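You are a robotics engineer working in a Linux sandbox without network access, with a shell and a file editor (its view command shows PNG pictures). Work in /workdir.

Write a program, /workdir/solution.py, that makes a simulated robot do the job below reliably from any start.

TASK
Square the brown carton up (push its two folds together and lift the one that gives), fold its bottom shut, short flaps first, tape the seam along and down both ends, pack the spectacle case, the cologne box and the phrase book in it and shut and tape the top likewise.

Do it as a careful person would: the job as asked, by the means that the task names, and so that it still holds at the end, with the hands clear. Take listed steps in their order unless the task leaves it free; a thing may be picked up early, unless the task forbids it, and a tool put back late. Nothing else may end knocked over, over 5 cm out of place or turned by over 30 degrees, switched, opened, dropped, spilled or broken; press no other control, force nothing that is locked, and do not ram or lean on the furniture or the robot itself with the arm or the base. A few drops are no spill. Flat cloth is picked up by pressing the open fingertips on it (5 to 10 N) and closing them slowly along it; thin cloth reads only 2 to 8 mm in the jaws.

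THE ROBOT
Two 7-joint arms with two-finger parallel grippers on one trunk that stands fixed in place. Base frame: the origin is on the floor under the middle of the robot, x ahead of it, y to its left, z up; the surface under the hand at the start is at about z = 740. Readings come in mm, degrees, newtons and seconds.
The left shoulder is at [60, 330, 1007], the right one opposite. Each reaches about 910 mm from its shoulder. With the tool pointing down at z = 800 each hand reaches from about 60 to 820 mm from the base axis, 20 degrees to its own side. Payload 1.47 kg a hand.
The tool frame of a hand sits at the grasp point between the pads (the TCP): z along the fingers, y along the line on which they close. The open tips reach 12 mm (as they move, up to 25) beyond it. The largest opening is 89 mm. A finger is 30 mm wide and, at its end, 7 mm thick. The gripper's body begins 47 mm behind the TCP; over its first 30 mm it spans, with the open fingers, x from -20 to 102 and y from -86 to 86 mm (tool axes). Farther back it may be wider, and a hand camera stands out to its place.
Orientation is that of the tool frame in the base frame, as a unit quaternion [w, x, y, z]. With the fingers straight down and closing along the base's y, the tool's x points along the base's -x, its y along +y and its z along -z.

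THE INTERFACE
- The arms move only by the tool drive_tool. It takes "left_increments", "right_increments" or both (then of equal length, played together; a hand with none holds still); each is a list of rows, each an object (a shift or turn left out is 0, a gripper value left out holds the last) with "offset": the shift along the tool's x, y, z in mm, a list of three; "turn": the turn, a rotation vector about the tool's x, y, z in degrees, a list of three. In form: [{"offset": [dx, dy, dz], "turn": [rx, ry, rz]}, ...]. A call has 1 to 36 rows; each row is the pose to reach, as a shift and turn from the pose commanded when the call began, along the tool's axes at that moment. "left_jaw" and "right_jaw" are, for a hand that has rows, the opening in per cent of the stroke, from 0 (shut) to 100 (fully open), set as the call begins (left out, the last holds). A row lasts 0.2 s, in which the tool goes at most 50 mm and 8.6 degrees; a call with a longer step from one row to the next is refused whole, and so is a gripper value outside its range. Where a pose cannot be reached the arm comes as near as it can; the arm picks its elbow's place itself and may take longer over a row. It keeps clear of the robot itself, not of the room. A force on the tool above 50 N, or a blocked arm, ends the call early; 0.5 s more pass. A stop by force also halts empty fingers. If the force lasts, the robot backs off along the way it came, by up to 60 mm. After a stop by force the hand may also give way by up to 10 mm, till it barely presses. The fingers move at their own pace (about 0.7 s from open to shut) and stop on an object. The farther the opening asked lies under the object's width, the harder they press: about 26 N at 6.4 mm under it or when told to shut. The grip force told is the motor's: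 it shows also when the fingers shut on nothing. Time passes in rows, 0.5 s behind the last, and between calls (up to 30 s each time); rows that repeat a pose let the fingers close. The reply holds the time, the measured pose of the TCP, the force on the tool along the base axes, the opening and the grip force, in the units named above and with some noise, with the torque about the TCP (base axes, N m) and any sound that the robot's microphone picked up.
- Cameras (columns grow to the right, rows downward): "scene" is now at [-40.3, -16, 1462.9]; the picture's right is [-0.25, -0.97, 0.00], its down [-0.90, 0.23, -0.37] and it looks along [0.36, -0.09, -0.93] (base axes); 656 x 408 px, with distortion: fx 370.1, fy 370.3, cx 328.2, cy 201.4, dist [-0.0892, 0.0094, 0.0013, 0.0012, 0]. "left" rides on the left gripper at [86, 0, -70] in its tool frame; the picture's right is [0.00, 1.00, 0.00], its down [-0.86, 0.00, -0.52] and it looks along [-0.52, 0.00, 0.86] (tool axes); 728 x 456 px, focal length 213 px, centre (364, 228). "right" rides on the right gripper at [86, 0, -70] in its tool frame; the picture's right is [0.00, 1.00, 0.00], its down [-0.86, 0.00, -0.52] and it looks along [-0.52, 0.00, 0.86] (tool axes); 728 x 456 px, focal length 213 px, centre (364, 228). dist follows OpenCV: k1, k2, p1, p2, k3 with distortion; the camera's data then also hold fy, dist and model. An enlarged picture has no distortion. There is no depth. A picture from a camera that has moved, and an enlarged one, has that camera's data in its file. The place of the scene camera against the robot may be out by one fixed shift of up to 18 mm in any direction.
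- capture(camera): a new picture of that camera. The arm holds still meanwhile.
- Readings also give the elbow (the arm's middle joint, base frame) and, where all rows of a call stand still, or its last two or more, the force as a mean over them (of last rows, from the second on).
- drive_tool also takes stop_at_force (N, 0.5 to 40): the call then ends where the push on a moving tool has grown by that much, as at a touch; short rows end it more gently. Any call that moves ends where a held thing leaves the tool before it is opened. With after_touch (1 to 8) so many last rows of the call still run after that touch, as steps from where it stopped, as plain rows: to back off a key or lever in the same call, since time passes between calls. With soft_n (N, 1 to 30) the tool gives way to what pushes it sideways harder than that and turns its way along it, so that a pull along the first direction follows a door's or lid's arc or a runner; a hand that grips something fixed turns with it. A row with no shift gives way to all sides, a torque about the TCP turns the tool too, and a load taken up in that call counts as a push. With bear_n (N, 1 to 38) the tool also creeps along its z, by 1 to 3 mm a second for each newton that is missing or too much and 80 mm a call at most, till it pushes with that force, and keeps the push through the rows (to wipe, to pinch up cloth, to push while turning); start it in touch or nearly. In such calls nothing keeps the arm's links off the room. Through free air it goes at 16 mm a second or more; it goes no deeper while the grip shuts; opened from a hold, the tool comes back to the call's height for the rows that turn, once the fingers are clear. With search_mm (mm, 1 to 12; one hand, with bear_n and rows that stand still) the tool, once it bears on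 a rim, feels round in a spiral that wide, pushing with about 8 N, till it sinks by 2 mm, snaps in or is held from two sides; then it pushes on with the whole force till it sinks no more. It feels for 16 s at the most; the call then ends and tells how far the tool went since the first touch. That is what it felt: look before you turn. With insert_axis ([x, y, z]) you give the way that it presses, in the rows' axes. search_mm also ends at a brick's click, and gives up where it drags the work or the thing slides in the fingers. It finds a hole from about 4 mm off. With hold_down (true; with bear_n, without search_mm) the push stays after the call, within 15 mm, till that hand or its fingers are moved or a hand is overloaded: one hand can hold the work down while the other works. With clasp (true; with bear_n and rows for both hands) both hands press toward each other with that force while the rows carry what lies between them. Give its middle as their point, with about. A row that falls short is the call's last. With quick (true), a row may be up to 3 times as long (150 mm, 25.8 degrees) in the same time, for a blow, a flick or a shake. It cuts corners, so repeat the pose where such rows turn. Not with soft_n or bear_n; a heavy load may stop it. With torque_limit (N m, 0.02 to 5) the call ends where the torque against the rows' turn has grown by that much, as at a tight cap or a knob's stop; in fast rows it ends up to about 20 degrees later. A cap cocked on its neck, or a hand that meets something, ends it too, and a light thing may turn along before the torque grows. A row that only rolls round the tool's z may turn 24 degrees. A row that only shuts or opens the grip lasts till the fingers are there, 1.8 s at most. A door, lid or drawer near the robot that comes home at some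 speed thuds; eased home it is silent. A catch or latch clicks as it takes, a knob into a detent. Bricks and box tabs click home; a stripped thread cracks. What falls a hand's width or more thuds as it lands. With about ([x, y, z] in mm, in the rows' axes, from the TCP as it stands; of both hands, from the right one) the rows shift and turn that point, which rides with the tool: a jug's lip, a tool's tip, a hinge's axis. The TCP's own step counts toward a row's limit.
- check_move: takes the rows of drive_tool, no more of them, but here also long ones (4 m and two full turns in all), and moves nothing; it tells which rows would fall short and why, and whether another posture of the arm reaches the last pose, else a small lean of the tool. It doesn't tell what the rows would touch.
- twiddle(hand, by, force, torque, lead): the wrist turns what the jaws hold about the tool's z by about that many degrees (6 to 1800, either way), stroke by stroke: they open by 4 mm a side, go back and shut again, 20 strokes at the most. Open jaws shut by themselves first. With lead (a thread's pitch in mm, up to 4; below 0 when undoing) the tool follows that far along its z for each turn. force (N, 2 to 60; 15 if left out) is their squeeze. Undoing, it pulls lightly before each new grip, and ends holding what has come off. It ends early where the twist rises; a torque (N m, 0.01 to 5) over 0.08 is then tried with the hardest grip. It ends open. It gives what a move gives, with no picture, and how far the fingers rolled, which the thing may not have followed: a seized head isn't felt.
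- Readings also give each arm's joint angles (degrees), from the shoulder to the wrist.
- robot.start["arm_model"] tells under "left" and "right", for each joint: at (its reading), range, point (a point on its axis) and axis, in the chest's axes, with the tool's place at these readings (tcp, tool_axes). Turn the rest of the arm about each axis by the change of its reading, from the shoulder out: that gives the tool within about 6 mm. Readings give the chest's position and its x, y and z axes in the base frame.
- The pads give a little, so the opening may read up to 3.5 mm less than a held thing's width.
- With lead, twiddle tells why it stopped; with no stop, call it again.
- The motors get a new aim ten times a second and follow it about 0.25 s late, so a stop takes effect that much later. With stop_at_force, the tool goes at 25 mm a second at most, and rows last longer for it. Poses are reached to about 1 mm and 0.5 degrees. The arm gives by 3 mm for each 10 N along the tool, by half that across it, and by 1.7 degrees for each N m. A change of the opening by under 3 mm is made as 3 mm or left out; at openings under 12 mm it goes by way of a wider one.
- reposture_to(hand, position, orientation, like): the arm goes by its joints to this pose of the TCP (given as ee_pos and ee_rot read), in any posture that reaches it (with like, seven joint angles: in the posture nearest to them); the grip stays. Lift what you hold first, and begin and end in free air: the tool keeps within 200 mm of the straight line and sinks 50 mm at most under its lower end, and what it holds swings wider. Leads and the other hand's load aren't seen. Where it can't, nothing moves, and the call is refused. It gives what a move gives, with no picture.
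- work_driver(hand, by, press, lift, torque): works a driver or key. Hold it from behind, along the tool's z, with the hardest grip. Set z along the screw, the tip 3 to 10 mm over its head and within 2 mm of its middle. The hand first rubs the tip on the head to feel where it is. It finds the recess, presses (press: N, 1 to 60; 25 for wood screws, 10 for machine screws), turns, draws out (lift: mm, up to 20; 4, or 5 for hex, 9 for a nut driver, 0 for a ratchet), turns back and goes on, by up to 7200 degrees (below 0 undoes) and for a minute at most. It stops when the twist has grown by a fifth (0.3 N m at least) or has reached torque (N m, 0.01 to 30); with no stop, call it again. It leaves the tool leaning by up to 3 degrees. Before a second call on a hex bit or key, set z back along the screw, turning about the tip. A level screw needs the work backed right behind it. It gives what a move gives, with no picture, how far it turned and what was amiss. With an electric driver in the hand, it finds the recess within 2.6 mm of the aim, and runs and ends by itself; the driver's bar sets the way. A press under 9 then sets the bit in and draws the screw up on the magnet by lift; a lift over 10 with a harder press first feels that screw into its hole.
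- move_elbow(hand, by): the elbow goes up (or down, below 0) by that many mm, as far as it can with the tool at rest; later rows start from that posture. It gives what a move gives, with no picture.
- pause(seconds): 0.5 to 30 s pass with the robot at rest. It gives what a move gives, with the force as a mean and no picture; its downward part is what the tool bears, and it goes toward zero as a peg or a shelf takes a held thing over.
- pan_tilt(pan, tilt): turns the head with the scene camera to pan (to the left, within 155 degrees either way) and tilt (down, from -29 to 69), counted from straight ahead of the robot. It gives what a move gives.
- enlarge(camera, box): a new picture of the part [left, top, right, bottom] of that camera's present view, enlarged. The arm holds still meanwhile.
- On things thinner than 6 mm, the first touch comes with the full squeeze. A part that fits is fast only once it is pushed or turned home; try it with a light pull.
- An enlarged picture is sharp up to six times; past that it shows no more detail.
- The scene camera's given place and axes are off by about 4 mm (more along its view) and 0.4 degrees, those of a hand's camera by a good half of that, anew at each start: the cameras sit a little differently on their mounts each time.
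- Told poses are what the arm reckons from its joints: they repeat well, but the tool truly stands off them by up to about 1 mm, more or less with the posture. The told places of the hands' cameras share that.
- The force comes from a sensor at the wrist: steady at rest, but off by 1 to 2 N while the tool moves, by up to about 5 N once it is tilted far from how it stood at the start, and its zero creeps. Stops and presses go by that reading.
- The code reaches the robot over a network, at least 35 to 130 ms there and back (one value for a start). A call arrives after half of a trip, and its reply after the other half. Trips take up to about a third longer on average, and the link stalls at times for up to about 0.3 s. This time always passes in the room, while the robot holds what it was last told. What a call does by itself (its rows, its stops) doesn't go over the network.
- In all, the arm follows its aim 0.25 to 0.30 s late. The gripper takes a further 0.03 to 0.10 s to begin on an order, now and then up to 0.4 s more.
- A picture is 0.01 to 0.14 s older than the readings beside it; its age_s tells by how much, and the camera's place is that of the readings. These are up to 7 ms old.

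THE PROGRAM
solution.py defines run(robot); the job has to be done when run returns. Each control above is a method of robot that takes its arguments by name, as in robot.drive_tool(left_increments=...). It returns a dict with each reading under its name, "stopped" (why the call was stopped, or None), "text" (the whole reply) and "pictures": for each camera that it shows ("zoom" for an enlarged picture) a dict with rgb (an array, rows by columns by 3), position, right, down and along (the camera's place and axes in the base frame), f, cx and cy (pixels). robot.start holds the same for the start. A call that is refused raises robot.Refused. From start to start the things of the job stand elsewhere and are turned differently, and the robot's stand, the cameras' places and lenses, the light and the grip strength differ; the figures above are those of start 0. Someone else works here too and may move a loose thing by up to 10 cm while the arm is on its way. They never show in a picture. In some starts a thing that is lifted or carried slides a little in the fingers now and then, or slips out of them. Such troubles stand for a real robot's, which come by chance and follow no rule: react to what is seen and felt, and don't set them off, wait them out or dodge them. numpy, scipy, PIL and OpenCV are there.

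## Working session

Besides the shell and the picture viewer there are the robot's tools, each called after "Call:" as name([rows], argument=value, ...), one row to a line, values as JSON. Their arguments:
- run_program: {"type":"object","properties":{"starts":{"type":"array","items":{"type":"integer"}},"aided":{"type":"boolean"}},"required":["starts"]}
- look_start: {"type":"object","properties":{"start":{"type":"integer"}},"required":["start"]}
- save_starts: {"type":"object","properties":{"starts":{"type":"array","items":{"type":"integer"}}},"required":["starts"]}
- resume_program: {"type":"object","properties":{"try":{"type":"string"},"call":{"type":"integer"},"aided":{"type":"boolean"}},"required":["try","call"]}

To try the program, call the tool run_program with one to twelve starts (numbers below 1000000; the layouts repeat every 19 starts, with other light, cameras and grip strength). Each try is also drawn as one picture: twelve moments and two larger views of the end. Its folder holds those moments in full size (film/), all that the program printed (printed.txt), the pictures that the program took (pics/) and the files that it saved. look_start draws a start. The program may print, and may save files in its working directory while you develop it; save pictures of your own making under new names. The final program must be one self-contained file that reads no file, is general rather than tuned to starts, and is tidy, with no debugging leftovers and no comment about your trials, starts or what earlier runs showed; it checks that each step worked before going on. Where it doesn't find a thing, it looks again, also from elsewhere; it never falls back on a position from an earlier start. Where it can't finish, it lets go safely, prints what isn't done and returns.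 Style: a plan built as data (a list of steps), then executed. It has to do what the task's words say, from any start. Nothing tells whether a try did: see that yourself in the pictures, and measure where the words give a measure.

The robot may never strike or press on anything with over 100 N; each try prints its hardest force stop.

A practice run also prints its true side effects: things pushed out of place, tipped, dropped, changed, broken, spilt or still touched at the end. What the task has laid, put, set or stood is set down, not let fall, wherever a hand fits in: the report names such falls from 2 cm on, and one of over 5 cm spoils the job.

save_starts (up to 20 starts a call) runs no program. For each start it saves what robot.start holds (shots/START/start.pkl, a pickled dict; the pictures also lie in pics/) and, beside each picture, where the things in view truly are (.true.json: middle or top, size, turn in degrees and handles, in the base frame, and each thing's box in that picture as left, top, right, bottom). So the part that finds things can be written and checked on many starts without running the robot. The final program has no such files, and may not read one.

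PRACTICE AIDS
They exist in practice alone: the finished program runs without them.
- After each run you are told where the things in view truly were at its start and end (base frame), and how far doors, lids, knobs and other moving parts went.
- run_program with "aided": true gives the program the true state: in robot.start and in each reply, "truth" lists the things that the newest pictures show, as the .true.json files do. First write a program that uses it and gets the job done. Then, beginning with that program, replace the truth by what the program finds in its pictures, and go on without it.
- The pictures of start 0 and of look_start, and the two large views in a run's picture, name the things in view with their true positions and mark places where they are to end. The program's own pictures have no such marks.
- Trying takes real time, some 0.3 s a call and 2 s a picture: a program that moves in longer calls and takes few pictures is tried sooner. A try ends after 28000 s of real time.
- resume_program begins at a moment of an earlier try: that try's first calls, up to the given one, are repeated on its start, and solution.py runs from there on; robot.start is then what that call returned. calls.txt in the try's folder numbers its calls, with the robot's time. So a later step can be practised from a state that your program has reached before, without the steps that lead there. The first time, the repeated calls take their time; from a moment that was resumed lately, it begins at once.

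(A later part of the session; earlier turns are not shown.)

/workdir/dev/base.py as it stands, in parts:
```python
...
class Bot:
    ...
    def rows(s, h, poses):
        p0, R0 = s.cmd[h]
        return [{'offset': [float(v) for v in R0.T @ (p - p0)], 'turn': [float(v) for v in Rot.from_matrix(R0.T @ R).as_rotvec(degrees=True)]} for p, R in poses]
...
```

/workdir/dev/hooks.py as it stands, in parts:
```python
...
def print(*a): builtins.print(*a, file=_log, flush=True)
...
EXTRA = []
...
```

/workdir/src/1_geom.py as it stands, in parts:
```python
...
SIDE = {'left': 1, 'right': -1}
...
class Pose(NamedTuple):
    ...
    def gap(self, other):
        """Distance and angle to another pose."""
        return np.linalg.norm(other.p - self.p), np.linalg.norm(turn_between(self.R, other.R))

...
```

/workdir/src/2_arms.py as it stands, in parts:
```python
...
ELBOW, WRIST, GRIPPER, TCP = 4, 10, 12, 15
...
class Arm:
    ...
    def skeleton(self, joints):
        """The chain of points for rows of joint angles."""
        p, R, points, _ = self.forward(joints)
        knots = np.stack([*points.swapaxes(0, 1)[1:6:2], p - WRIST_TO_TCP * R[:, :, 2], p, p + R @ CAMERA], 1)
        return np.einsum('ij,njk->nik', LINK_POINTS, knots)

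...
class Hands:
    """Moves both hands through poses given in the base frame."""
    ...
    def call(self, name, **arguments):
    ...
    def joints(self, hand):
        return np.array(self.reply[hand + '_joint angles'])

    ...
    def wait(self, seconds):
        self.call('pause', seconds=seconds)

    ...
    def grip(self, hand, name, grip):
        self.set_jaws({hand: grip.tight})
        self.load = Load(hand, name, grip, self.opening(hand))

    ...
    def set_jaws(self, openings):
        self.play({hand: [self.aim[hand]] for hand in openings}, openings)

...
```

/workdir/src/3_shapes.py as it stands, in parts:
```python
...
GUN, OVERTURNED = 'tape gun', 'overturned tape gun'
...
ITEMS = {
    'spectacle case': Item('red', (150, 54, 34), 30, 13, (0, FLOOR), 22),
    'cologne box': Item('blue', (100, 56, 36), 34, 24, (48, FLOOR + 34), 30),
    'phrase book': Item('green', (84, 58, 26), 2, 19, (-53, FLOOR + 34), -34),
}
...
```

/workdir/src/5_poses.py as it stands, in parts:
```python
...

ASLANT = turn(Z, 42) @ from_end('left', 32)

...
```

Call:
run_program(starts=[73,74,75,76,77,78,79,80], aided=true)

```text
start 73: the program ran to its end; ended at 1028 s after 534 calls; force stops 0; side effects: none; picture: runs/058_start73/film.png
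truly, at the start (base frame, mm): brown carton middle [481.0, -174.0, 742.0], turned -102.0 degrees; spectacle case middle [335.0, 131.0, 757.0], turned 141.0 degrees; brown carton inside top [440.0, -165.0, 813.0], turned -102.0 degrees; cologne box middle [535.0, 173.0, 758.0], turned 83.0 degrees; phrase book middle [505.0, 34.0, 753.0], turned 139.0 degrees; brown carton left bottom flap middle [410.0, -123.0, 748.0], turned to 0.0 degrees (shut 90.0, open 0.0); brown carton front bottom flap middle [399.0, -157.0, 742.0], turned to 0.0 degrees (shut 90.0, open 0.0); brown carton left wall middle [488.0, -140.0, 748.0], turned to 2.0 degrees (shut 90.0, open 0.0); brown carton back bottom flap middle [369.0, -293.0, 751.0], turned to 0.0 degrees (shut 90.0, open 0.0); brown carton back wall middle [451.0, -311.0, 751.0], turned to 178.0 degrees (shut 90.0, open 0.0); brown carton left top flap middle [567.0, -157.0, 748.0], turned to 0.0 degrees (shut 90.0, open 0.0); brown carton front top flap middle [563.0, -192.0, 742.0], turned to 0.0 degrees (shut 90.0, open 0.0); brown carton back top flap middle [533.0, -329.0, 751.0], turned to 0.0 degrees (shut 90.0, open 0.0); grey paperback book middle [730.0, 370.0, 1055.0], turned -84.0 degrees; front half of the grey paperback book middle [730.0, 370.0, 1064.0], turned to -0.0 degrees (shut 0.0, open 180.0); cover of the grey paperback book middle [730.0, 370.0, 1069.0], turned to -0.0 degrees (shut 0.0, open 180.0)
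truly, at the end (base frame, mm): brown carton middle [470.0, -210.0, 790.0], turned -88.0 degrees; brown carton right top flap middle [400.0, -287.0, 834.0], turned to 90.0 degrees (shut 90.0, open 0.0); brown carton right wall middle [402.0, -322.0, 790.0], turned to 87.3 degrees (shut 90.0, open 0.0)
truly, parts that move: brown carton left bottom flap turns from 90 (shut) to 0 (open) degrees: 0 at the start, 0 to 162 on the way, 89.8 at the end; brown carton front bottom flap turns from 90 (shut) to 0 (open) degrees: 0 at the start, 0 to 90.5 on the way, 90.1 at the end; brown carton left wall turns from 90 (shut) to 0 (open) degrees: 2 at the start, 2 to 126.6 on the way, 87.3 at the end; brown carton back bottom flap turns from 90 (shut) to 0 (open) degrees: 0 at the start, 0 to 90.5 on the way, 90.1 at the end; brown carton back wall turns from 90 (shut) to 0 (open) degrees: 178 at the start, 53.4 to 178 on the way, 92.7 at the end; brown carton left top flap turns from 90 (shut) to 0 (open) degrees: 0 at the start, 0 to 102.6 on the way, 90 at the end; brown carton front top flap turns from 90 (shut) to 0 (open) degrees: 0 at the start, -86.7 to 90.3 on the way, 90.3 at the end; brown carton back top flap turns from 90 (shut) to 0 (open) degrees: 0 at the start, -86.7 to 90.3 on the way, 90.3 at the end

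start 74: the program ran to its end; ended at 1012 s after 550 calls; force stops 0; side effects: none; picture: runs/058_start74/film.png
truly, at the start (base frame, mm): brown carton middle [526.0, -129.0, 742.0], turned -109.0 degrees; spectacle case middle [420.0, 186.0, 757.0], turned -179.0 degrees; brown carton inside top [486.0, -115.0, 813.0], turned -109.0 degrees; cologne box middle [443.0, 87.0, 758.0], turned -58.0 degrees; phrase book middle [656.0, 189.0, 753.0], turned 139.0 degrees; brown carton back bottom flap middle [402.0, -234.0, 751.0], turned to 0.0 degrees (shut 90.0, open 0.0); brown carton back wall middle [481.0, -261.0, 751.0], turned to 178.0 degrees (shut 90.0, open 0.0); brown carton left bottom flap middle [462.0, -70.0, 748.0], turned to 0.0 degrees (shut 90.0, open 0.0); brown carton front bottom flap middle [447.0, -102.0, 742.0], turned to 0.0 degrees (shut 90.0, open 0.0); brown carton back top flap middle [561.0, -288.0, 751.0], turned to 0.0 degrees (shut 90.0, open 0.0); brown carton left wall middle [538.0, -95.0, 748.0], turned to 2.0 degrees (shut 90.0, open 0.0); brown carton front top flap middle [606.0, -156.0, 742.0], turned to 0.0 degrees (shut 90.0, open 0.0); brown carton left top flap middle [613.0, -121.0, 748.0], turned to 0.0 degrees (shut 90.0, open 0.0)
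truly, at the end (base frame, mm): brown carton middle [492.0, -206.0, 790.0], turned -86.0 degrees; brown carton right top flap middle [424.0, -284.0, 834.0], turned to 90.0 degrees (shut 90.0, open 0.0)
truly, parts that move: brown carton back bottom flap turns from 90 (shut) to 0 (open) degrees: 0 at the start, 0 to 90.5 on the way, 90.1 at the end; brown carton back wall turns from 90 (shut) to 0 (open) degrees: 178 at the start, 53.2 to 178 on the way, 92.7 at the end; brown carton left bottom flap turns from 90 (shut) to 0 (open) degrees: 0 at the start, 0 to 162.5 on the way, 89.8 at the end; brown carton front bottom flap turns from 90 (shut) to 0 (open) degrees: 0 at the start, 0 to 90.5 on the way, 90.1 at the end; brown carton back top flap turns from 90 (shut) to 0 (open) degrees: 0 at the start, -86.1 to 90.3 on the way, 90.3 at the end; brown carton left wall turns from 90 (shut) to 0 (open) degrees: 2 at the start, 2 to 126.8 on the way, 87.3 at the end; brown carton front top flap turns from 90 (shut) to 0 (open) degrees: 0 at the start, -86.9 to 90.3 on the way, 90.3 at the end; brown carton left top flap turns from 90 (shut) to 0 (open) degrees: 0 at the start, 0 to 102.7 on the way, 90 at the end

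start 75: the program ran to its end; ended at 1051 s after 557 calls; force stops 0; side effects: none; picture: runs/058_start75/film.png
truly, at the start (base frame, mm): brown carton middle [339.0, -163.0, 742.0], turned -81.0 degrees; spectacle case middle [340.0, 138.0, 757.0], turned 8.0 degrees; brown carton inside top [297.0, -169.0, 813.0], turned -81.0 degrees; cologne box middle [351.0, 33.0, 758.0], turned -78.0 degrees; phrase book middle [655.0, 81.0, 753.0], turned 138.0 degrees; brown carton back wall middle [360.0, -301.0, 751.0], turned to 178.0 degrees (shut 90.0, open 0.0); brown carton back top flap middle [443.0, -288.0, 751.0], turned to 0.0 degrees (shut 90.0, open 0.0); brown carton back bottom flap middle [277.0, -314.0, 751.0], turned to 0.0 degrees (shut 90.0, open 0.0); brown carton front top flap middle [421.0, -150.0, 742.0], turned to 0.0 degrees (shut 90.0, open 0.0); brown carton left wall middle [333.0, -128.0, 748.0], turned to 2.0 degrees (shut 90.0, open 0.0); brown carton left top flap middle [412.0, -116.0, 748.0], turned to 0.0 degrees (shut 90.0, open 0.0); brown carton front bottom flap middle [256.0, -176.0, 742.0], turned to 0.0 degrees (shut 90.0, open 0.0); carton leaflet middle [650.0, -222.0, 873.0], turned -100.0 degrees; brown carton left bottom flap middle [254.0, -140.0, 748.0], turned to 0.0 degrees (shut 90.0, open 0.0)
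truly, at the end (base frame, mm): brown carton middle [447.0, -211.0, 790.0], turned -87.0 degrees; brown carton right top flap middle [377.0, -289.0, 834.0], turned to 90.0 degrees (shut 90.0, open 0.0); brown carton right wall middle [381.0, -324.0, 790.0], turned to 87.3 degrees (shut 90.0, open 0.0); brown carton back top flap middle [340.0, -222.0, 838.0], turned to 90.3 degrees (shut 90.0, open 0.0)
truly, parts that move: brown carton back wall turns from 90 (shut) to 0 (open) degrees: 178 at the start, 52.8 to 178 on the way, 92.7 at the end; brown carton back top flap turns from 90 (shut) to 0 (open) degrees: 0 at the start, -86.5 to 90.3 on the way, 90.3 at the end; brown carton back bottom flap turns from 90 (shut) to 0 (open) degrees: 0 at the start, 0 to 90.5 on the way, 90.1 at the end; brown carton front top flap turns from 90 (shut) to 0 (open) degrees: 0 at the start, -87.2 to 90.3 on the way, 90.3 at the end; brown carton left wall turns from 90 (shut) to 0 (open) degrees: 2 at the start, 2 to 127.2 on the way, 87.3 at the end; brown carton left top flap turns from 90 (shut) to 0 (open) degrees: 0 at the start, 0 to 102.6 on the way, 90 at the end; brown carton front bottom flap turns from 90 (shut) to 0 (open) degrees: 0 at the start, 0 to 90.5 on the way, 90.1 at the end; brown carton left bottom flap turns from 90 (shut) to 0 (open) degrees: 0 at the start, 0 to 162.7 on the way, 89.7 at the end

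start 76: the program ran to its end; ended at 1097 s after 601 calls; force stops 0; side effects: none; picture: runs/058_start76/film.png
truly, at the start (base frame, mm): brown carton middle [457.0, -149.0, 742.0], turned -78.0 degrees; spectacle case middle [381.0, 153.0, 757.0], turned 11.0 degrees; brown carton inside top [416.0, -157.0, 813.0], turned -78.0 degrees; cologne box middle [289.0, 32.0, 758.0], turned 62.0 degrees; phrase book middle [539.0, 101.0, 753.0], turned 25.0 degrees; brown carton back wall middle [486.0, -286.0, 751.0], turned to 178.0 degrees (shut 90.0, open 0.0); brown carton back bottom flap middle [403.0, -303.0, 751.0], turned to 0.0 degrees (shut 90.0, open 0.0); brown carton back top flap middle [568.0, -269.0, 751.0], turned to 0.0 degrees (shut 90.0, open 0.0); brown carton front bottom flap middle [375.0, -166.0, 742.0], turned to 0.0 degrees (shut 90.0, open 0.0); brown carton left bottom flap middle [372.0, -131.0, 748.0], turned to 0.0 degrees (shut 90.0, open 0.0); brown carton left wall middle [450.0, -115.0, 748.0], turned to 2.0 degrees (shut 90.0, open 0.0); brown carton front top flap middle [539.0, -132.0, 742.0], turned to 0.0 degrees (shut 90.0, open 0.0); brown carton left top flap middle [528.0, -98.0, 748.0], turned to 0.0 degrees (shut 90.0, open 0.0); red tape gun middle [462.0, -555.0, 769.0], turned -14.0 degrees; carton leaflet middle [762.0, -163.0, 873.0], turned -89.0 degrees; cover of the grey paperback book middle [730.0, 370.0, 1069.0], turned to -0.0 degrees (shut 0.0, open 180.0)
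truly, at the end (base frame, mm): brown carton middle [468.0, -207.0, 790.0], turned -87.0 degrees; brown carton right top flap middle [399.0, -285.0, 834.0], turned to 90.0 degrees (shut 90.0, open 0.0); brown carton right wall middle [402.0, -321.0, 790.0], turned to 87.3 degrees (shut 90.0, open 0.0); red tape gun middle [463.0, -553.0, 769.0], turned -14.0 degrees
truly, parts that move: brown carton back wall turns from 90 (shut) to 0 (open) degrees: 178 at the start, 52.9 to 178 on the way, 92.7 at the end; brown carton back bottom flap turns from 90 (shut) to 0 (open) degrees: 0 at the start, 0 to 90.4 on the way, 90.1 at the end; brown carton back top flap turns from 90 (shut) to 0 (open) degrees: 0 at the start, -87.5 to 90.3 on the way, 90.3 at the end; brown carton front bottom flap turns from 90 (shut) to 0 (open) degrees: 0 at the start, 0 to 90.6 on the way, 90.1 at the end; brown carton left bottom flap turns from 90 (shut) to 0 (open) degrees: 0 at the start, 0 to 165.9 on the way, 89.8 at the end; brown carton left wall turns from 90 (shut) to 0 (open) degrees: 2 at the start, 2 to 127.1 on the way, 87.3 at the end; brown carton front top flap turns from 90 (shut) to 0 (open) degrees: 0 at the start, -86.2 to 90.3 on the way, 90.3 at the end; brown carton left top flap turns from 90 (shut) to 0 (open) degrees: 0 at the start, 0 to 102.6 on the way, 90 at the end

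start 77: the program ran to its end; ended at 1052 s after 531 calls; force stops 0; side effects: none; picture: runs/058_start77/film.png
truly, at the start (base frame, mm): brown carton middle [390.0, -40.0, 742.0], turned -90.0 degrees; spectacle case middle [370.0, 235.0, 757.0], turned -2.0 degrees; brown carton inside top [348.0, -40.0, 813.0], turned -90.0 degrees; cologne box middle [584.0, 142.0, 758.0], turned -100.0 degrees; phrase book middle [579.0, 252.0, 753.0], turned -113.0 degrees; brown carton back top flap middle [474.0, -180.0, 751.0], turned to 0.0 degrees (shut 90.0, open 0.0); brown carton back wall middle [390.0, -180.0, 751.0], turned to 178.0 degrees (shut 90.0, open 0.0); brown carton back bottom flap middle [306.0, -180.0, 751.0], turned to 0.0 degrees (shut 90.0, open 0.0); brown carton front top flap middle [474.0, -40.0, 742.0], turned to 0.0 degrees (shut 90.0, open 0.0); brown carton left top flap middle [470.0, -5.0, 748.0], turned to 0.0 degrees (shut 90.0, open 0.0); brown carton left wall middle [390.0, -5.0, 748.0], turned to 2.0 degrees (shut 90.0, open 0.0); brown carton front bottom flap middle [306.0, -40.0, 742.0], turned to 0.0 degrees (shut 90.0, open 0.0); brown carton left bottom flap middle [310.0, -5.0, 748.0], turned to 0.0 degrees (shut 90.0, open 0.0); carton leaflet middle [759.0, -110.0, 873.0], turned -90.0 degrees; red tape gun middle [464.0, -446.0, 769.0], turned 10.0 degrees
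truly, at the end (base frame, mm): brown carton middle [455.0, -197.0, 790.0], turned -88.0 degrees; brown carton right top flap middle [385.0, -275.0, 834.0], turned to 90.0 degrees (shut 90.0, open 0.0); brown carton right wall middle [387.0, -310.0, 790.0], turned to 87.3 degrees (shut 90.0, open 0.0)
truly, parts that move: brown carton back top flap turns from 90 (shut) to 0 (open) degrees: 0 at the start, -84.5 to 90.3 on the way, 90.3 at the end; brown carton back wall turns from 90 (shut) to 0 (open) degrees: 178 at the start, 53 to 178 on the way, 92.7 at the end; brown carton back bottom flap turns from 90 (shut) to 0 (open) degrees: 0 at the start, 0 to 90.4 on the way, 90.1 at the end; brown carton front top flap turns from 90 (shut) to 0 (open) degrees: 0 at the start, -86.8 to 90.3 on the way, 90.3 at the end; brown carton left top flap turns from 90 (shut) to 0 (open) degrees: 0 at the start, 0 to 102.6 on the way, 90 at the end; brown carton left wall turns from 90 (shut) to 0 (open) degrees: 2 at the start, 2 to 127 on the way, 87.3 at the end; brown carton front bottom flap turns from 90 (shut) to 0 (open) degrees: 0 at the start, 0 to 90.5 on the way, 90.1 at the end; brown carton left bottom flap turns from 90 (shut) to 0 (open) degrees: 0 at the start, 0 to 163.5 on the way, 89.8 at the end

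start 78: the program ran to its end; ended at 1080 s after 576 calls; force stops 0; side effects: none; picture: runs/058_start78/film.png
truly, at the start (base frame, mm): brown carton middle [458.0, -249.0, 742.0], turned -92.0 degrees; spectacle case middle [412.0, 34.0, 757.0], turned -180.0 degrees; brown carton inside top [416.0, -247.0, 813.0], turned -92.0 degrees; cologne box middle [402.0, -61.0, 758.0], turned -86.0 degrees; phrase book middle [602.0, 9.0, 753.0], turned 153.0 degrees; brown carton back wall middle [452.0, -388.0, 751.0], turned to 178.0 degrees (shut 90.0, open 0.0); brown carton back bottom flap middle [368.0, -385.0, 751.0], turned to 0.0 degrees (shut 90.0, open 0.0); brown carton back top flap middle [536.0, -392.0, 751.0], turned to 0.0 degrees (shut 90.0, open 0.0); red tape gun middle [587.0, -620.0, 769.0], turned -5.0 degrees; brown carton front bottom flap middle [374.0, -245.0, 742.0], turned to 0.0 degrees (shut 90.0, open 0.0); brown carton front top flap middle [541.0, -252.0, 742.0], turned to 0.0 degrees (shut 90.0, open 0.0); brown carton left wall middle [459.0, -213.0, 748.0], turned to 2.0 degrees (shut 90.0, open 0.0); brown carton left bottom flap middle [379.0, -210.0, 748.0], turned to 0.0 degrees (shut 90.0, open 0.0); brown carton left top flap middle [539.0, -217.0, 748.0], turned to 0.0 degrees (shut 90.0, open 0.0); carton leaflet middle [799.0, -283.0, 873.0], turned -84.0 degrees
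truly, at the end (base frame, mm): brown carton middle [466.0, -249.0, 790.0], turned -87.0 degrees; brown carton right top flap middle [397.0, -326.0, 834.0], turned to 90.0 degrees (shut 90.0, open 0.0); brown carton right wall middle [400.0, -362.0, 790.0], turned to 87.3 degrees (shut 90.0, open 0.0); brown carton back top flap middle [359.0, -260.0, 838.0], turned to 90.3 degrees (shut 90.0, open 0.0); brown carton back wall middle [323.0, -262.0, 790.0], turned to 92.7 degrees (shut 90.0, open 0.0)
truly, parts that move: brown carton back wall turns from 90 (shut) to 0 (open) degrees: 178 at the start, 52.9 to 178 on the way, 92.7 at the end; brown carton back bottom flap turns from 90 (shut) to 0 (open) degrees: 0 at the start, 0 to 90.5 on the way, 90.1 at the end; brown carton back top flap turns from 90 (shut) to 0 (open) degrees: 0 at the start, -85.4 to 90.3 on the way, 90.3 at the end; brown carton front bottom flap turns from 90 (shut) to 0 (open) degrees: 0 at the start, 0 to 90.5 on the way, 90.1 at the end; brown carton front top flap turns from 90 (shut) to 0 (open) degrees: 0 at the start, -87.3 to 90.3 on the way, 90.3 at the end; brown carton left wall turns from 90 (shut) to 0 (open) degrees: 2 at the start, 2 to 127.1 on the way, 87.3 at the end; brown carton left bottom flap turns from 90 (shut) to 0 (open) degrees: 0 at the start, 0 to 163 on the way, 89.8 at the end; brown carton left top flap turns from 90 (shut) to 0 (open) degrees: 0 at the start, 0 to 102.7 on the way, 90 at the end

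start 79: the program ran to its end; ended at 1048 s after 549 calls; force stops 0; side effects: none; picture: runs/058_start79/film.png
truly, at the start (base frame, mm): brown carton middle [379.0, -158.0, 742.0], turned -101.0 degrees; spectacle case middle [364.0, 185.0, 757.0], turned -34.0 degrees; brown carton inside top [337.0, -150.0, 813.0], turned -101.0 degrees; cologne box middle [506.0, 60.0, 758.0], turned -98.0 degrees; phrase book middle [618.0, 166.0, 753.0], turned 23.0 degrees; brown carton back top flap middle [433.0, -312.0, 751.0], turned to 0.0 degrees (shut 90.0, open 0.0); brown carton front top flap middle [461.0, -175.0, 742.0], turned to 0.0 degrees (shut 90.0, open 0.0); brown carton left top flap middle [464.0, -140.0, 748.0], turned to 0.0 degrees (shut 90.0, open 0.0); brown carton back wall middle [351.0, -295.0, 751.0], turned to 178.0 degrees (shut 90.0, open 0.0); brown carton left wall middle [386.0, -124.0, 748.0], turned to 2.0 degrees (shut 90.0, open 0.0); brown carton back bottom flap middle [269.0, -279.0, 751.0], turned to 0.0 degrees (shut 90.0, open 0.0); brown carton front bottom flap middle [297.0, -142.0, 742.0], turned to 0.0 degrees (shut 90.0, open 0.0); brown carton left bottom flap middle [307.0, -108.0, 748.0], turned to 0.0 degrees (shut 90.0, open 0.0); carton leaflet middle [765.0, -123.0, 873.0], turned -85.0 degrees; red tape gun middle [446.0, -539.0, 769.0], turned 15.0 degrees
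truly, at the end (base frame, mm): brown carton middle [470.0, -211.0, 790.0], turned -88.0 degrees; brown carton right top flap middle [400.0, -287.0, 834.0], turned to 90.0 degrees (shut 90.0, open 0.0); red tape gun middle [445.0, -539.0, 769.0], turned 15.0 degrees; brown carton right wall middle [403.0, -323.0, 790.0], turned to 88.1 degrees (shut 90.0, open 0.0)
truly, parts that move: brown carton back top flap turns from 90 (shut) to 0 (open) degrees: 0 at the start, -86 to 90.3 on the way, 90.3 at the end; brown carton front top flap turns from 90 (shut) to 0 (open) degrees: 0 at the start, -86.2 to 90.3 on the way, 90.3 at the end; brown carton left top flap turns from 90 (shut) to 0 (open) degrees: 0 at the start, 0 to 102.7 on the way, 90 at the end; brown carton back wall turns from 90 (shut) to 0 (open) degrees: 178 at the start, 52.8 to 178 on the way, 91.9 at the end; brown carton left wall turns from 90 (shut) to 0 (open) degrees: 2 at the start, 2 to 127.2 on the way, 88.1 at the end; brown carton back bottom flap turns from 90 (shut) to 0 (open) degrees: 0 at the start, 0 to 90.6 on the way, 90.1 at the end; brown carton front bottom flap turns from 90 (shut) to 0 (open) degrees: 0 at the start, 0 to 90.6 on the way, 90.1 at the end; brown carton left bottom flap turns from 90 (shut) to 0 (open) degrees: 0 at the start, 0 to 162.6 on the way, 89.8 at the end

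start 80: the program ran to its end; ended at 1053 s after 560 calls; force stops 0; side effects: none; picture: runs/058_start80/film.png
truly, at the start (base frame, mm): brown carton middle [440.0, -253.0, 742.0], turned -77.0 degrees; spectacle case middle [382.0, 56.0, 757.0], turned 19.0 degrees; brown carton inside top [399.0, -262.0, 813.0], turned -77.0 degrees; cologne box middle [426.0, -73.0, 758.0], turned 81.0 degrees; phrase book middle [561.0, -3.0, 753.0], turned 91.0 degrees; brown carton back wall middle [472.0, -389.0, 751.0], turned to 178.0 degrees (shut 90.0, open 0.0); brown carton back bottom flap middle [391.0, -408.0, 751.0], turned to 0.0 degrees (shut 90.0, open 0.0); red tape gun middle [481.0, -596.0, 769.0], turned 34.0 degrees; brown carton back top flap middle [554.0, -369.0, 751.0], turned to 0.0 degrees (shut 90.0, open 0.0); grey paperback book middle [730.0, 270.0, 1055.0], turned -84.0 degrees; front half of the grey paperback book middle [730.0, 270.0, 1064.0], turned to -0.0 degrees (shut 0.0, open 180.0); cover of the grey paperback book middle [730.0, 270.0, 1069.0], turned to -0.0 degrees (shut 0.0, open 180.0); brown carton front bottom flap middle [358.0, -272.0, 742.0], turned to 0.0 degrees (shut 90.0, open 0.0); brown carton left top flap middle [509.0, -200.0, 748.0], turned to 0.0 degrees (shut 90.0, open 0.0); brown carton left wall middle [431.0, -218.0, 748.0], turned to 2.0 degrees (shut 90.0, open 0.0); brown carton left bottom flap middle [354.0, -237.0, 748.0], turned to 0.0 degrees (shut 90.0, open 0.0)
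truly, at the end (base frame, mm): brown carton middle [473.0, -260.0, 790.0], turned -89.0 degrees; brown carton right top flap middle [402.0, -336.0, 834.0], turned to 90.0 degrees (shut 90.0, open 0.0); brown carton right wall middle [404.0, -372.0, 790.0], turned to 87.3 degrees (shut 90.0, open 0.0); brown carton back top flap middle [366.0, -269.0, 838.0], turned to 90.3 degrees (shut 90.0, open 0.0); brown carton back wall middle [330.0, -270.0, 790.0], turned to 92.7 degrees (shut 90.0, open 0.0)
truly, parts that move: brown carton back wall turns from 90 (shut) to 0 (open) degrees: 178 at the start, 53 to 178 on the way, 92.7 at the end; brown carton back bottom flap turns from 90 (shut) to 0 (open) degrees: 0 at the start, 0 to 90.5 on the way, 90.1 at the end; brown carton back top flap turns from 90 (shut) to 0 (open) degrees: 0 at the start, -86 to 90.3 on the way, 90.3 at the end; front half of the grey paperback book turns from 0 (shut) to 180 (open) degrees: -0 at the start, -0 to -0 on the way, -0 at the end; cover of the grey paperback book turns from 0 (shut) to 180 (open) degrees: -0 at the start, -0 to -0 on the way, -0 at the end; brown carton front bottom flap turns from 90 (shut) to 0 (open) degrees: 0 at the start, 0 to 90.5 on the way, 90.1 at the end; brown carton left top flap turns from 90 (shut) to 0 (open) degrees: 0 at the start, 0 to 102.7 on the way, 90 at the end; brown carton left wall turns from 90 (shut) to 0 (open) degrees: 2 at the start, 2 to 127 on the way, 87.3 at the end
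```

```bash
cd /workdir; dev/m 58 n=16
```

```text
##### 058_start73 step 14 rr|r|||r|rrrrrrr|r|rr|s rr|r|||r|rrrrrrr|r|rrr|s
 [10] inhand cologne box [-3.7 -0.4 9. ] -6.4 misfit 0.24 true centre [-17.1 0.1 16.3]
##### 058_start74 step 14 rrr|r|||r|rrrrrrr|r|rr|s rrr|r|||r|rrrrrrrr|r|rr|srsrs
 [13] 518 >> heard: snap, rip, snap, rip, snap
##### 058_start75 step 14 rr|r|||r|rrrrrrr|r|rrr|s rr|r|||r|rrrrrrr|r|rr|s
 [11] pack fault 190.3
##### 058_start76 step 14 rr|r|||r|rrrrrrr|r|rrr|s rrr|r|||r|rrrrrr|r|rrr|s
 [5] 168 >> the left forearm leant on something, up to 12 N
 [5] 169 >> the left forearm leant on something, up to 7 N
 [5] 170 >> the left forearm leant on something, up to 7 N
 [5] 171 >> the left forearm leant on something, up to 7 N
 [5] 172 >> the left forearm leant on something, up to 8 N
 [5] 173 >> the left forearm leant on something, up to 7 N
 [5] 174 >> the left forearm leant on something, up to 6 N
 [5] 175 >> the left forearm leant on something, up to 7 N
 [5] 176 >> the left forearm leant on something, up to 6 N
 [5] 177 >> the left forearm leant on something, up to 6 N
 [5] inhand tape gun [-9.1 -0.4 7.4] -1.4 misfit 0.03 true centre [ 24.3 -17. 52. ]
 [5] 179 >> the left forearm leant on something, up to 7 N
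 [5] inhand tape gun [-7.6 -1.2 8.7] -5.6 misfit 0.03 true centre [ 22.3 -17.2 53.6]
 [9] inhand spectacle case [-8.6 -1.1 11.4] -2.0 misfit 0.04 true centre [12.7 -0.4 26.1]
 [9] inhand spectacle case [-8.3 -0.7 10.6] -1.8 misfit 0.03 true centre [12.6 0.2 26. ]
 [11] inhand phrase book [-43.6 21.7 -24.3] -2.6 misfit 1.00 true centre [-108.5 19.6 15.4]
 ... 6 more
##### 058_start77 step 14 rr|r|||r|rrrrrrr|r|rr|s rr|r|||r|rrrrrrr|r|rr|s
 [3] 73 r q [ 23 -66 -51 137 5 66 -123] like [ 56 -105 -47 134 -38 80 -84] fault 1.39
 [10] inhand cologne box [-2.5 -1.7 8.3] -2.9 misfit 0.22 true centre [-17.2 0.4 16.6]
##### 058_start78 step 14 rrr|r|||r|rrrrrrr|r|rrr|s rr|r|||r|rrrrrrr|r|rr|s
 [9] inhand spectacle case [-8.3 -2. 13.3] -2.1 misfit 0.04 true centre [14.9 -0.3 26.1]
 [10] pack fault 3.770
 [10] inhand cologne box [-4.5 -0.3 6.2] -1.6 misfit 1.00 true centre [-17.8 0.2 16. ]
##### 058_start79 step 14 rr|r|||r|rrrrrrr|r|rr|s rrr|r|||r|rrrrrrr|r|rr|s
 [0] see phrase book [s] at [616.5 161.3] -58.7 bend 2 misfit 0.02 moved 425 err [-1.5 -4.7] 8.3
 [10] at pack:1490 take:1328 feel_way:405 require:35 call 344
 [10] Could not pack the cologne box: something is in the way.
 [10] see cologne box [s] at [476.3 17.1] -6.6 bend -0 misfit 0.02 moved 53 err [10.3 -2.9] 0.4
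 [10] inhand cologne box [-2.8 -0.1 7.4] -2.7 misfit 0.18 true centre [-20.6 0.2 16.6]
##### 058_start80 step 14 rrr|r|||r|rrrrrrr|r|rr|s rrr|r|||r|rrrrrrr|r|rrr|s
 [10] pack fault 4.084
```

```bash
cd /workdir; dev/m 58 s=76 n=30 | tail -8; grep -n "== 5" -A14 runs/058_start76/log.txt | cut -c1-150; cat runs/058_start76/state5.json; echo; grep "== 13" -A30 runs/058_start74/log.txt | cut -c1-150; ls runs/058_start76/film; ls runs/058_start76/pics | grep png | sed -n 30,44p | tr '\n' ' '
```

```text
 [9] inhand spectacle case [-8.3 -0.7 10.6] -1.8 misfit 0.03 true centre [12.6 0.2 26. ]
 [11] inhand phrase book [-43.6 21.7 -24.3] -2.6 misfit 1.00 true centre [-108.5 19.6 15.4]
 [11] at pack:1490 take:1333 call 380
 [11] Could not pack the phrase book: the phrase book is not well in the fingers.
 [11] see phrase book [s] at [486.6 163.3] -64.2 bend 6 misfit 0.02 moved 84 err [ 0.6 -8.7] -0.2
 [13] at put_back:1353 lower_load:1343 move:401 play:358 check_load:388 call 541
 [13] Could not tape the top: the tape gun slipped out of the fingers.
 [13] see tape gun [s] at [ 580.5 -681.8] -14.1 bend 0 misfit 0.02 moved 48 err [ 13.5 -22.7] -0.1
46:== 5 tape the bottom call 135 t 252
47-   137 l q [-42 -38  -5 123  -3  95 -47] fault 0.17
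48-   141 r q [ 26 -61 -47 137 -50  48  13] fault 0.75
49-   see tape gun [r] at [ 591.4 -636.2] -13.5 bend -15 misfit 0.02 moved 26 err [3.5 0.5] 0.5
50-   see tape gun [r] at [ 591.2 -636.9] -13.8 bend -0 misfit 0.02 moved 1 err [3.8 0.6] 0.2
51-   inhand tape gun [ 1.3 -0.9 -3.3] 0.4 misfit 0.03 true centre [ 35.4 -16.6  38.9]
52-   155 r q [ 24 -25 -29  96 -13 105  -3] fault 0.21
53-   156 l q [ 49 -49   7 158   0  13   6] fault 0.27
54-   see bottom folded [lr] at [ 390.1 -254.5] -3.0 bend 4 misfit 0.05 moved 5 err [ 1.6 -3. ] 0.0
55-   168 >> the left forearm leant on something, up to 12 N
56-   169 >> the left forearm leant on something, up to 7 N
57-   170 >> the left forearm leant on something, up to 7 N
58-   171 >> the left forearm leant on something, up to 7 N
59-   172 >> the left forearm leant on something, up to 8 N
60-   173 >> the left forearm leant on something, up to 7 N
{"n": 135, "shape": "bottom folded", "things": {"tape gun": [602.9231574498833, -659.5193101514664, -13.787323054921357], "spectacle case": [387.86267538921027, 144.46120123692782, 11.933655911261878], "cologne box": [295.3420276721275, 22.87362425249666, -27.072386895799454], "phrase book": [539.9553266619896, 92.27706742187974, -65.62885507420067]}, "places": {}, "room": [206.7303945592207, 216.3860888056, 671.7303945592207, 56.0], "carton": [389.2486171056571, -249.45942287013338, -2.9355550858320414]}
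== 13 tape the top call 446 t 843
   448 l q [-42 -38  -5 123  -3  95 -46] fault 0.17
   452 r q [-11 -31 -14 138   4  28 -16] fault 0.71
   see tape gun [r] at [ 670.7 -613.8] -13.2 bend 0 misfit 0.02 moved 1 err [-0.6 -0.7] 0.8
   inhand tape gun [0.  0.7 1. ] 0.3 misfit 0.03 true centre [ 38.7 -16.7  42.2]
   464 r q [ -6 -12  -9  89  -2 102 -20] fault 0.17
   465 l q [ 37 -47  17 156   8  12   6] fault 0.27
   see top folded [lr] at [ 421.8 -211.8] 3.4 bend 1 misfit 0.04 moved 3 err [ 1.8 -0.3] -0.6
   inhand tape gun [-0.8  0.4  1.4] -0.0 misfit 0.04 true centre [ 37.9 -17.7  42. ]
   494 >> heard: rip, rip
lift -1
   501 >> stopped in row 4 (left hand): the held thing left the tool; the commanded pose is now the measured one
   504 >> heard: rip, rip, rip, rip, rip, rip
   505 >> heard: rip, rip
   518 >> heard: snap, rip, snap, rip, snap
   heard rrr|r|||r|rrrrrrrr|r|rr|srsrs
   522 r q [-11 -30 -13 124   3  41 -15] fault 0.65
   inhand tape gun [ 0.8 -0.1  1.4] -1.3 misfit 0.03 true centre [ 38.2 -17.8  43.1]
put back at -0.1881145634662289
   533 l q [ 37 -14  -3 114  27  62 118] fault 0.13
   534 r q [-19  -2 -14  95  25 105  55] fault 0.13
   see top taped [lr] at [ 418.9 -211.5] 4.1 bend 0 misfit 0.05 moved 3 err [-1.6  2. ] 0.1
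   tape left [105 105 104 104 105 105 104  76  74]
   tape right [104 104 104 104 104 104 105  65  59]
   peek  wall 87 87 B ? ? ? ? T 90 90 90 90 [492, -206, 790] -86 90
== 14 take the hands clear call 540 t 999
   542 l q [-32 -39 -11 123  -7  95 -41] fault 0.17
   546 r q [-25 -40 -15 123  -9  96 -38] fault 0.11
   peek  wall ? ? B ? ? ? ? T ? 90 ? ? [492, -206, 790] -86 90
00_0s.png
01_35s.png
02_117s.png
03_181s.png
04_299s.png
05_460s.png
06_607s.png
07_650s.png
08_753s.png
09_850s.png
10_1076s.png
11_1097s.png
173_right.png 179_right.png 190_left.png 191_right.png 208_right.png 249_right.png 262_left.png 263_right.png 264_scene.png 271_left.png 272_right.png 293_left.png 294_right.png 295_scene.png 302_left.png 
```

```bash
cd /workdir; sed -n 164,181p runs/058_start76/calls.txt | tr '\n' ';'; cat > dev/x_tmp.py <<'E'
def exp(job):
    h = job.hands; h.wait(1); print(h.reply['text'])
    for hand in SIDE: print(hand, h.joints(hand), h.arms[hand].skeleton(h.joints(hand)[None])[0][[0,ELBOW,WRIST,TCP,16]].astype(int).tolist())
    for pt in ((0, 60), (30, 68), (-30, 60)):
        h.call('pan_tilt', pan=pt[0], tilt=pt[1]); h.call('capture', camera='scene')
    h.call('capture', camera='right')
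EXTRA.append(exp)
E
dev/build from=58:5 s=76 to=5 extra=dev/x_tmp.py
```

```text
164 296.7 s drive_tool;165 299.0 s drive_tool;166 300.3 s drive_tool;167 301.4 s pause;168 303.9 s drive_tool;169 305.3 s drive_tool;170 306.6 s drive_tool;171 308.0 s drive_tool;172 309.3 s drive_tool;173 310.7 s drive_tool;174 312.0 s drive_tool;175 313.4 s drive_tool;176 314.7 s drive_tool;177 316.1 s drive_tool;178 316.1 s capture;179 317.1 s drive_tool;180 318.6 s drive_tool;181 320.0 s drive_tool;resume 058_start76 135
```

Call:
resume_program(try="058_start76", call=169, aided=true)

```text
start 76: the program ran to its end; ended at 313 s after 9 calls; force stops 0; side effects: lost carton back bottom is still touched; lost carton front bottom is still touched; lost gun is still touched; picture: runs/059_start76/film.png
truly, at the start (base frame, mm): brown carton middle [457.0, -149.0, 742.0], turned -78.0 degrees; spectacle case middle [381.0, 153.0, 757.0], turned 11.0 degrees; brown carton inside top [416.0, -157.0, 813.0], turned -78.0 degrees; cologne box middle [289.0, 32.0, 758.0], turned 62.0 degrees; phrase book middle [539.0, 101.0, 753.0], turned 25.0 degrees; brown carton back wall middle [486.0, -286.0, 751.0], turned to 178.0 degrees (shut 90.0, open 0.0); brown carton back bottom flap middle [403.0, -303.0, 751.0], turned to 0.0 degrees (shut 90.0, open 0.0); brown carton back top flap middle [568.0, -269.0, 751.0], turned to 0.0 degrees (shut 90.0, open 0.0); brown carton front bottom flap middle [375.0, -166.0, 742.0], turned to 0.0 degrees (shut 90.0, open 0.0); brown carton left bottom flap middle [372.0, -131.0, 748.0], turned to 0.0 degrees (shut 90.0, open 0.0); brown carton left wall middle [450.0, -115.0, 748.0], turned to 2.0 degrees (shut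 90.0, open 0.0); brown carton front top flap middle [539.0, -132.0, 742.0], turned to 0.0 degrees (shut 90.0, open 0.0); brown carton left top flap middle [528.0, -98.0, 748.0], turned to 0.0 degrees (shut 90.0, open 0.0); red tape gun middle [462.0, -555.0, 769.0], turned -14.0 degrees; carton leaflet middle [762.0, -163.0, 873.0], turned -89.0 degrees; cover of the grey paperback book middle [730.0, 370.0, 1069.0], turned to -0.0 degrees (shut 0.0, open 180.0)
truly, at the end (base frame, mm): brown carton middle [310.0, -248.0, 859.0], turned -92.0 degrees; spectacle case middle [381.0, 153.0, 757.0], turned 11.0 degrees; brown carton inside top [382.0, -250.0, 901.0], turned -92.0 degrees; cologne box middle [289.0, 32.0, 758.0], turned 62.0 degrees; phrase book middle [539.0, 101.0, 753.0], turned 25.0 degrees; brown carton back bottom flap middle [419.0, -258.0, 916.0], turned to 75.1 degrees (shut 90.0, open 0.0); brown carton front bottom flap middle [345.0, -249.0, 913.0], turned to 79.9 degrees (shut 90.0, open 0.0); red tape gun middle [388.0, -43.0, 1051.0], turned -177.0 degrees; brown carton back wall middle [454.0, -259.0, 859.0], turned to 92.8 degrees (shut 90.0, open 0.0); brown carton left bottom flap middle [382.0, -182.0, 899.0], turned to 97.2 degrees (shut 90.0, open 0.0); brown carton left wall middle [385.0, -146.0, 859.0], turned to 87.2 degrees (shut 90.0, open 0.0); brown carton back top flap middle [453.0, -259.0, 775.0], turned to 1.1 degrees (shut 90.0, open 0.0); brown carton front top flap middle [311.0, -248.0, 775.0], turned to 0.9 degrees (shut 90.0, open 0.0); brown carton left top flap middle [385.0, -146.0, 779.0], turned to 0.0 degrees (shut 90.0, open 0.0); carton leaflet middle [762.0, -163.0, 873.0], turned -89.0 degrees
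truly, parts that move: brown carton back wall turns from 90 (shut) to 0 (open) degrees: 178 at the start, 52.9 to 178 on the way, 92.8 at the end; brown carton back bottom flap turns from 90 (shut) to 0 (open) degrees: 0 at the start, 0 to 90.4 on the way, 75.1 at the end; brown carton back top flap turns from 90 (shut) to 0 (open) degrees: 0 at the start, 0 to 1.8 on the way, 1.1 at the end; brown carton front bottom flap turns from 90 (shut) to 0 (open) degrees: 0 at the start, 0 to 89.3 on the way, 79.9 at the end; brown carton left bottom flap turns from 90 (shut) to 0 (open) degrees: 0 at the start, 0 to 163.8 on the way, 97.2 at the end; brown carton left wall turns from 90 (shut) to 0 (open) degrees: 2 at the start, 2 to 127.1 on the way, 87.2 at the end; brown carton front top flap turns from 90 (shut) to 0 (open) degrees: 0 at the start, -0.1 to 0.9 on the way, 0.9 at the end; brown carton left top flap turns from 90 (shut) to 0 (open) degrees: 0 at the start, 0 to 0 on the way, 0 at the end
```

```bash
cd /workdir; grep -v "^time\|^chest\|^head" runs/059_start76/log.txt | cut -c1-220; python3 dev/pic.py 59 2 700
```

```text
== 98 extra call 135 t 307
   136 >> the left forearm leant on something, up to 5 N
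left_ee_pos: [386.7, -308.4, 935.4]
left_ee_rot: [0.21, 0.789, -0.373, 0.44]
left_contact_force: [0.2, -0.3, 9.3]
left_mean force: [0.24, -0.37, 9.31]
left_torque: [0.1, -0.03, 0.19]
left_width: 89.6
left_finger_force: 1.4
left_joint angles: [-80.4, -39.8, 134.6, 109.6, -18.3, -18.0, 46.2]
left_elbow: [61.0, 111.0, 1208.0]
right_ee_pos: [405.5, -60.8, 1105.4]
right_ee_rot: [-0.011, 0.926, -0.023, -0.377]
right_contact_force: [4.0, 0.4, -8.4]
right_mean force: [3.96, 0.31, -8.34]
right_torque: [-0.03, -0.55, 0.12]
right_width: 22.1
right_finger_force: 27.9
right_joint angles: [24.4, 26.3, 0.5, 63.5, 24.4, 128.3, 36.4]
right_elbow: [221.1, -256.1, 1246.0]
the left forearm leant on something, up to 5 N
left [-80.4 -39.8 134.6 109.6 -18.3 -18.   46.2] [[60, 329, 1006], [60, 110, 1208], [278, -89, 1019], [386, -308, 935], [373, -292, 1053]]
right [ 24.4  26.3   0.5  63.5  24.4 128.3  36.4] [[59, -330, 1006], [220, -256, 1246], [531, -113, 1325], [405, -61, 1105], [525, -67, 1100]]
   137 >> the left forearm leant on something, up to 5 N
   139 >> the left forearm leant on something, up to 6 N
   141 >> the left forearm leant on something, up to 6 N
   peek  wall 87 ? B 97 ? 79 75 T 0 ? 0 1 [310, -248, 859] -92 90
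5 ['205_scene', '207_scene', '209_scene', '210_right', '211_scene']
```

View /tmp/s.png

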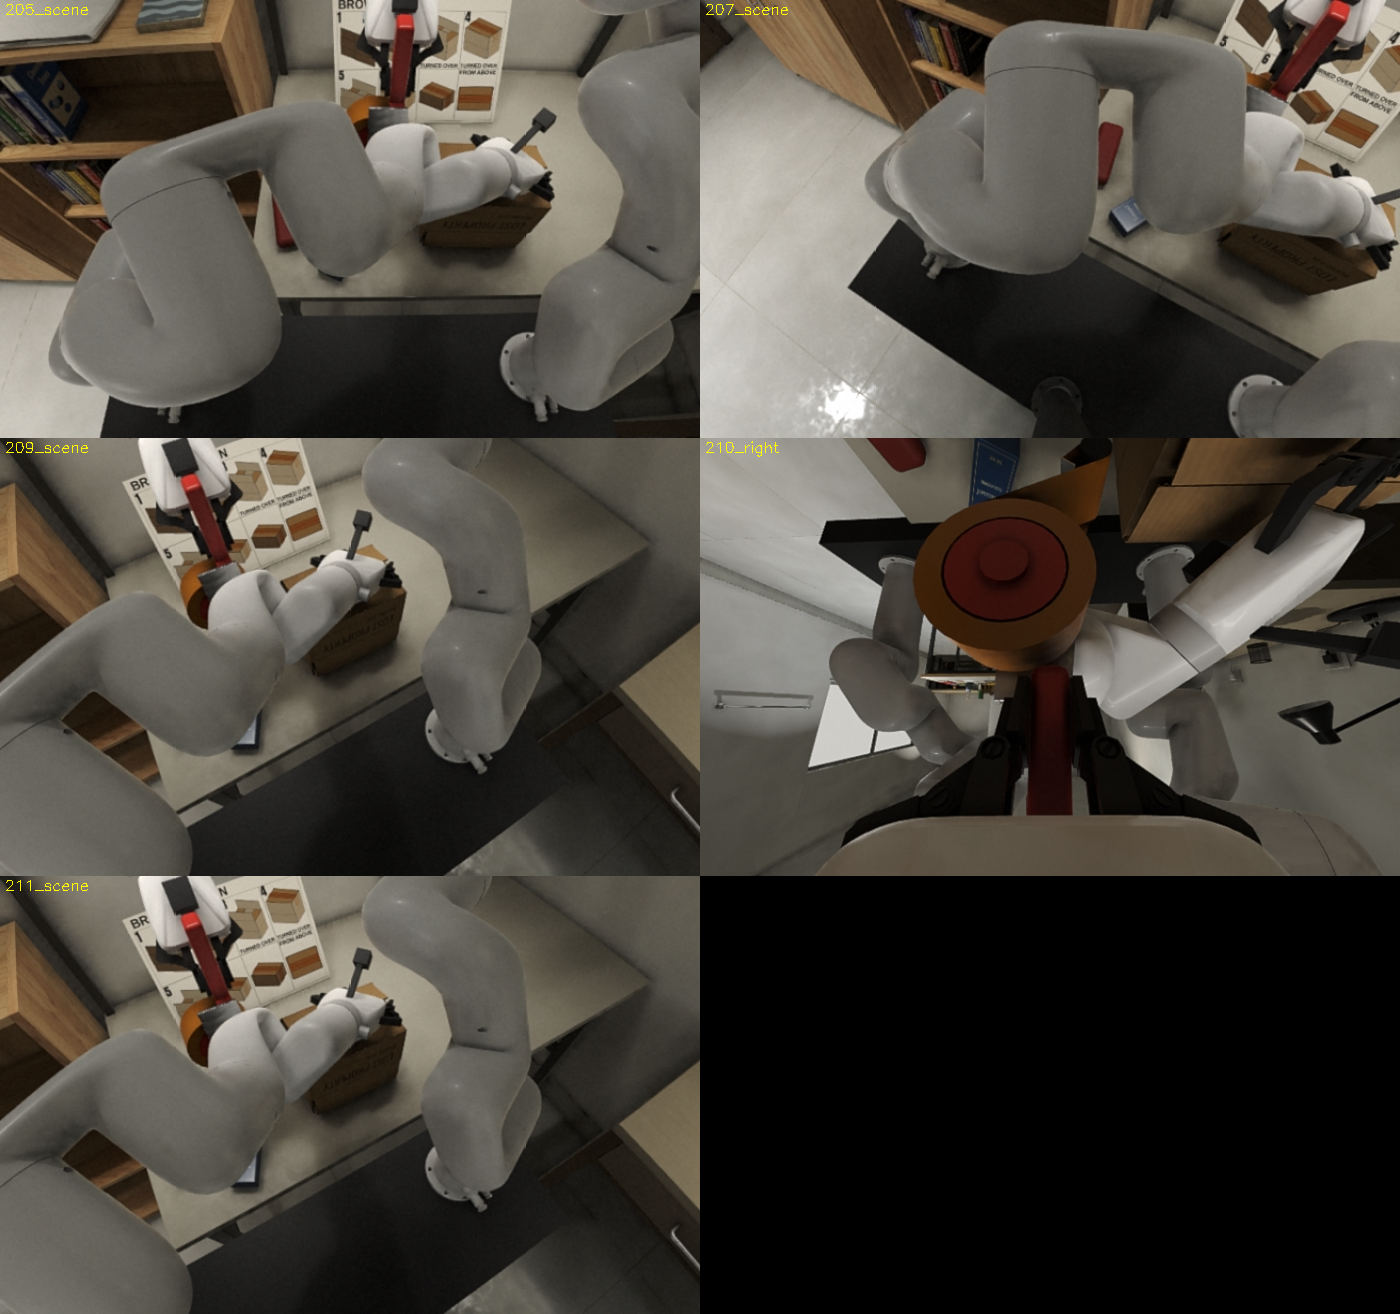

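```bash
cd /workdir; sed -i 's/^ASLANT = turn(Z, 42)/ASLANT = turn(Z, 46)/' src/5_poses.py; python3 - <<'E'
import sys; sys.path.insert(0,'/workdir/dev')
from pic import *
import glob
P=[]
for s in (74,73,76):
    d=f'/workdir/runs/058_start{s}/pics/'
    P+=[sorted(glob.glob(d+'*_left.png'))[-1],sorted(glob.glob(d+'*_right.png'))[-1]]
ims=[np.clip(np.array(Image.open(p).convert('RGB'))[60:400,160:570]*1.5,0,255).astype(np.uint8) for p in P]
Image.fromarray(np.vstack([np.hstack(ims[0::2]),np.hstack(ims[1::2])])).save('/tmp/s.png')
E
```

```text
(no output)
```

View /tmp/s.png

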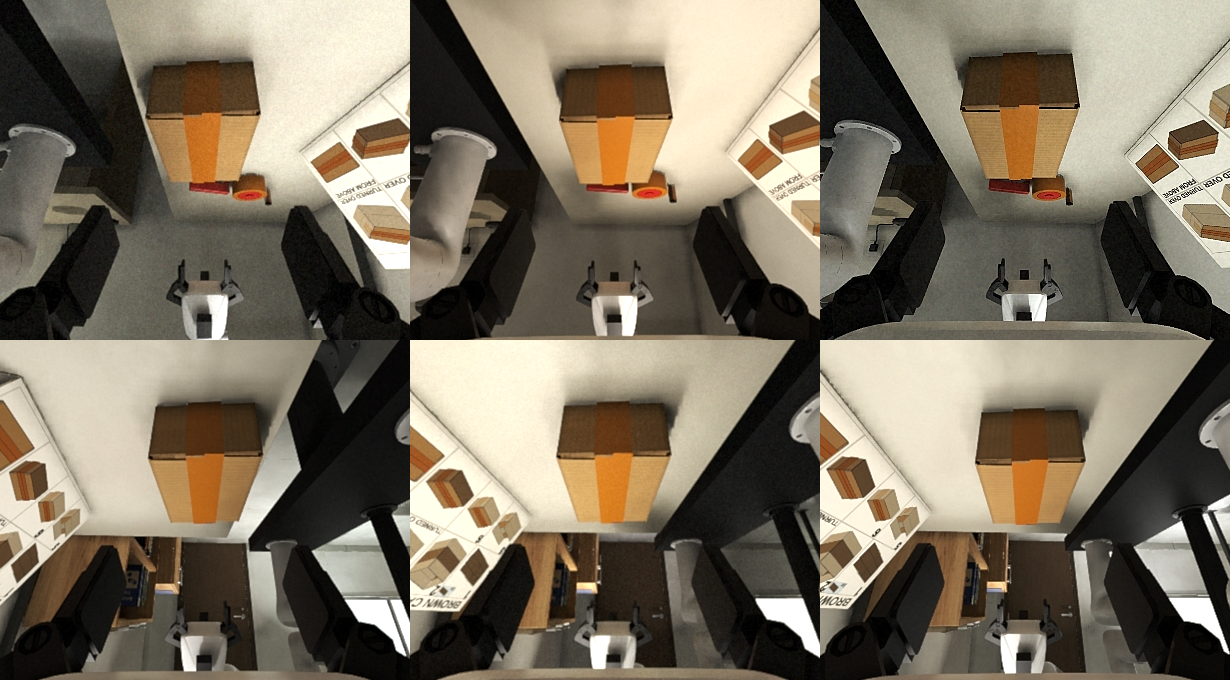

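```bash
cd /workdir; cat > dev/x_drop.py <<'E'
import random
_play = Hands.play; _rng = random.Random()
BUDGET = {'gun': _rng.uniform(0, 5000), 'item': _rng.uniform(0, 2400)}
def _play2(self, rows, openings=None, **options):
    load = self.load; kind = load and ('gun' if load.name == GUN else 'item' if load.name in ITEMS else None)
    if kind in BUDGET and load.hand in rows and load.first_seen:
        way = [self.aim[load.hand]] + rows[load.hand]
        for i, (a, b) in enumerate(zip(way, way[1:])):
            BUDGET[kind] -= a.gap(b)[0]
            if BUDGET[kind] < 0:
                del BUDGET[kind]
                _play(self, {h: r[:i + 1] for h, r in rows.items()}, openings, **options)
                print('INJECT', load.name, 'at', self.aim[load.hand].p.astype(int), 'call', Hands.n + 2)
                self.set_jaws({load.hand: load.opening + 7}); self.set_jaws({load.hand: load.grip.tight})
                return _play(self, {h: r[i:] for h, r in rows.items()}, None, **options)
    return _play(self, rows, openings, **options)
Hands.play = _play2
E
dev/build quiet extra=dev/x_drop.py
```

```text
(no output)
```

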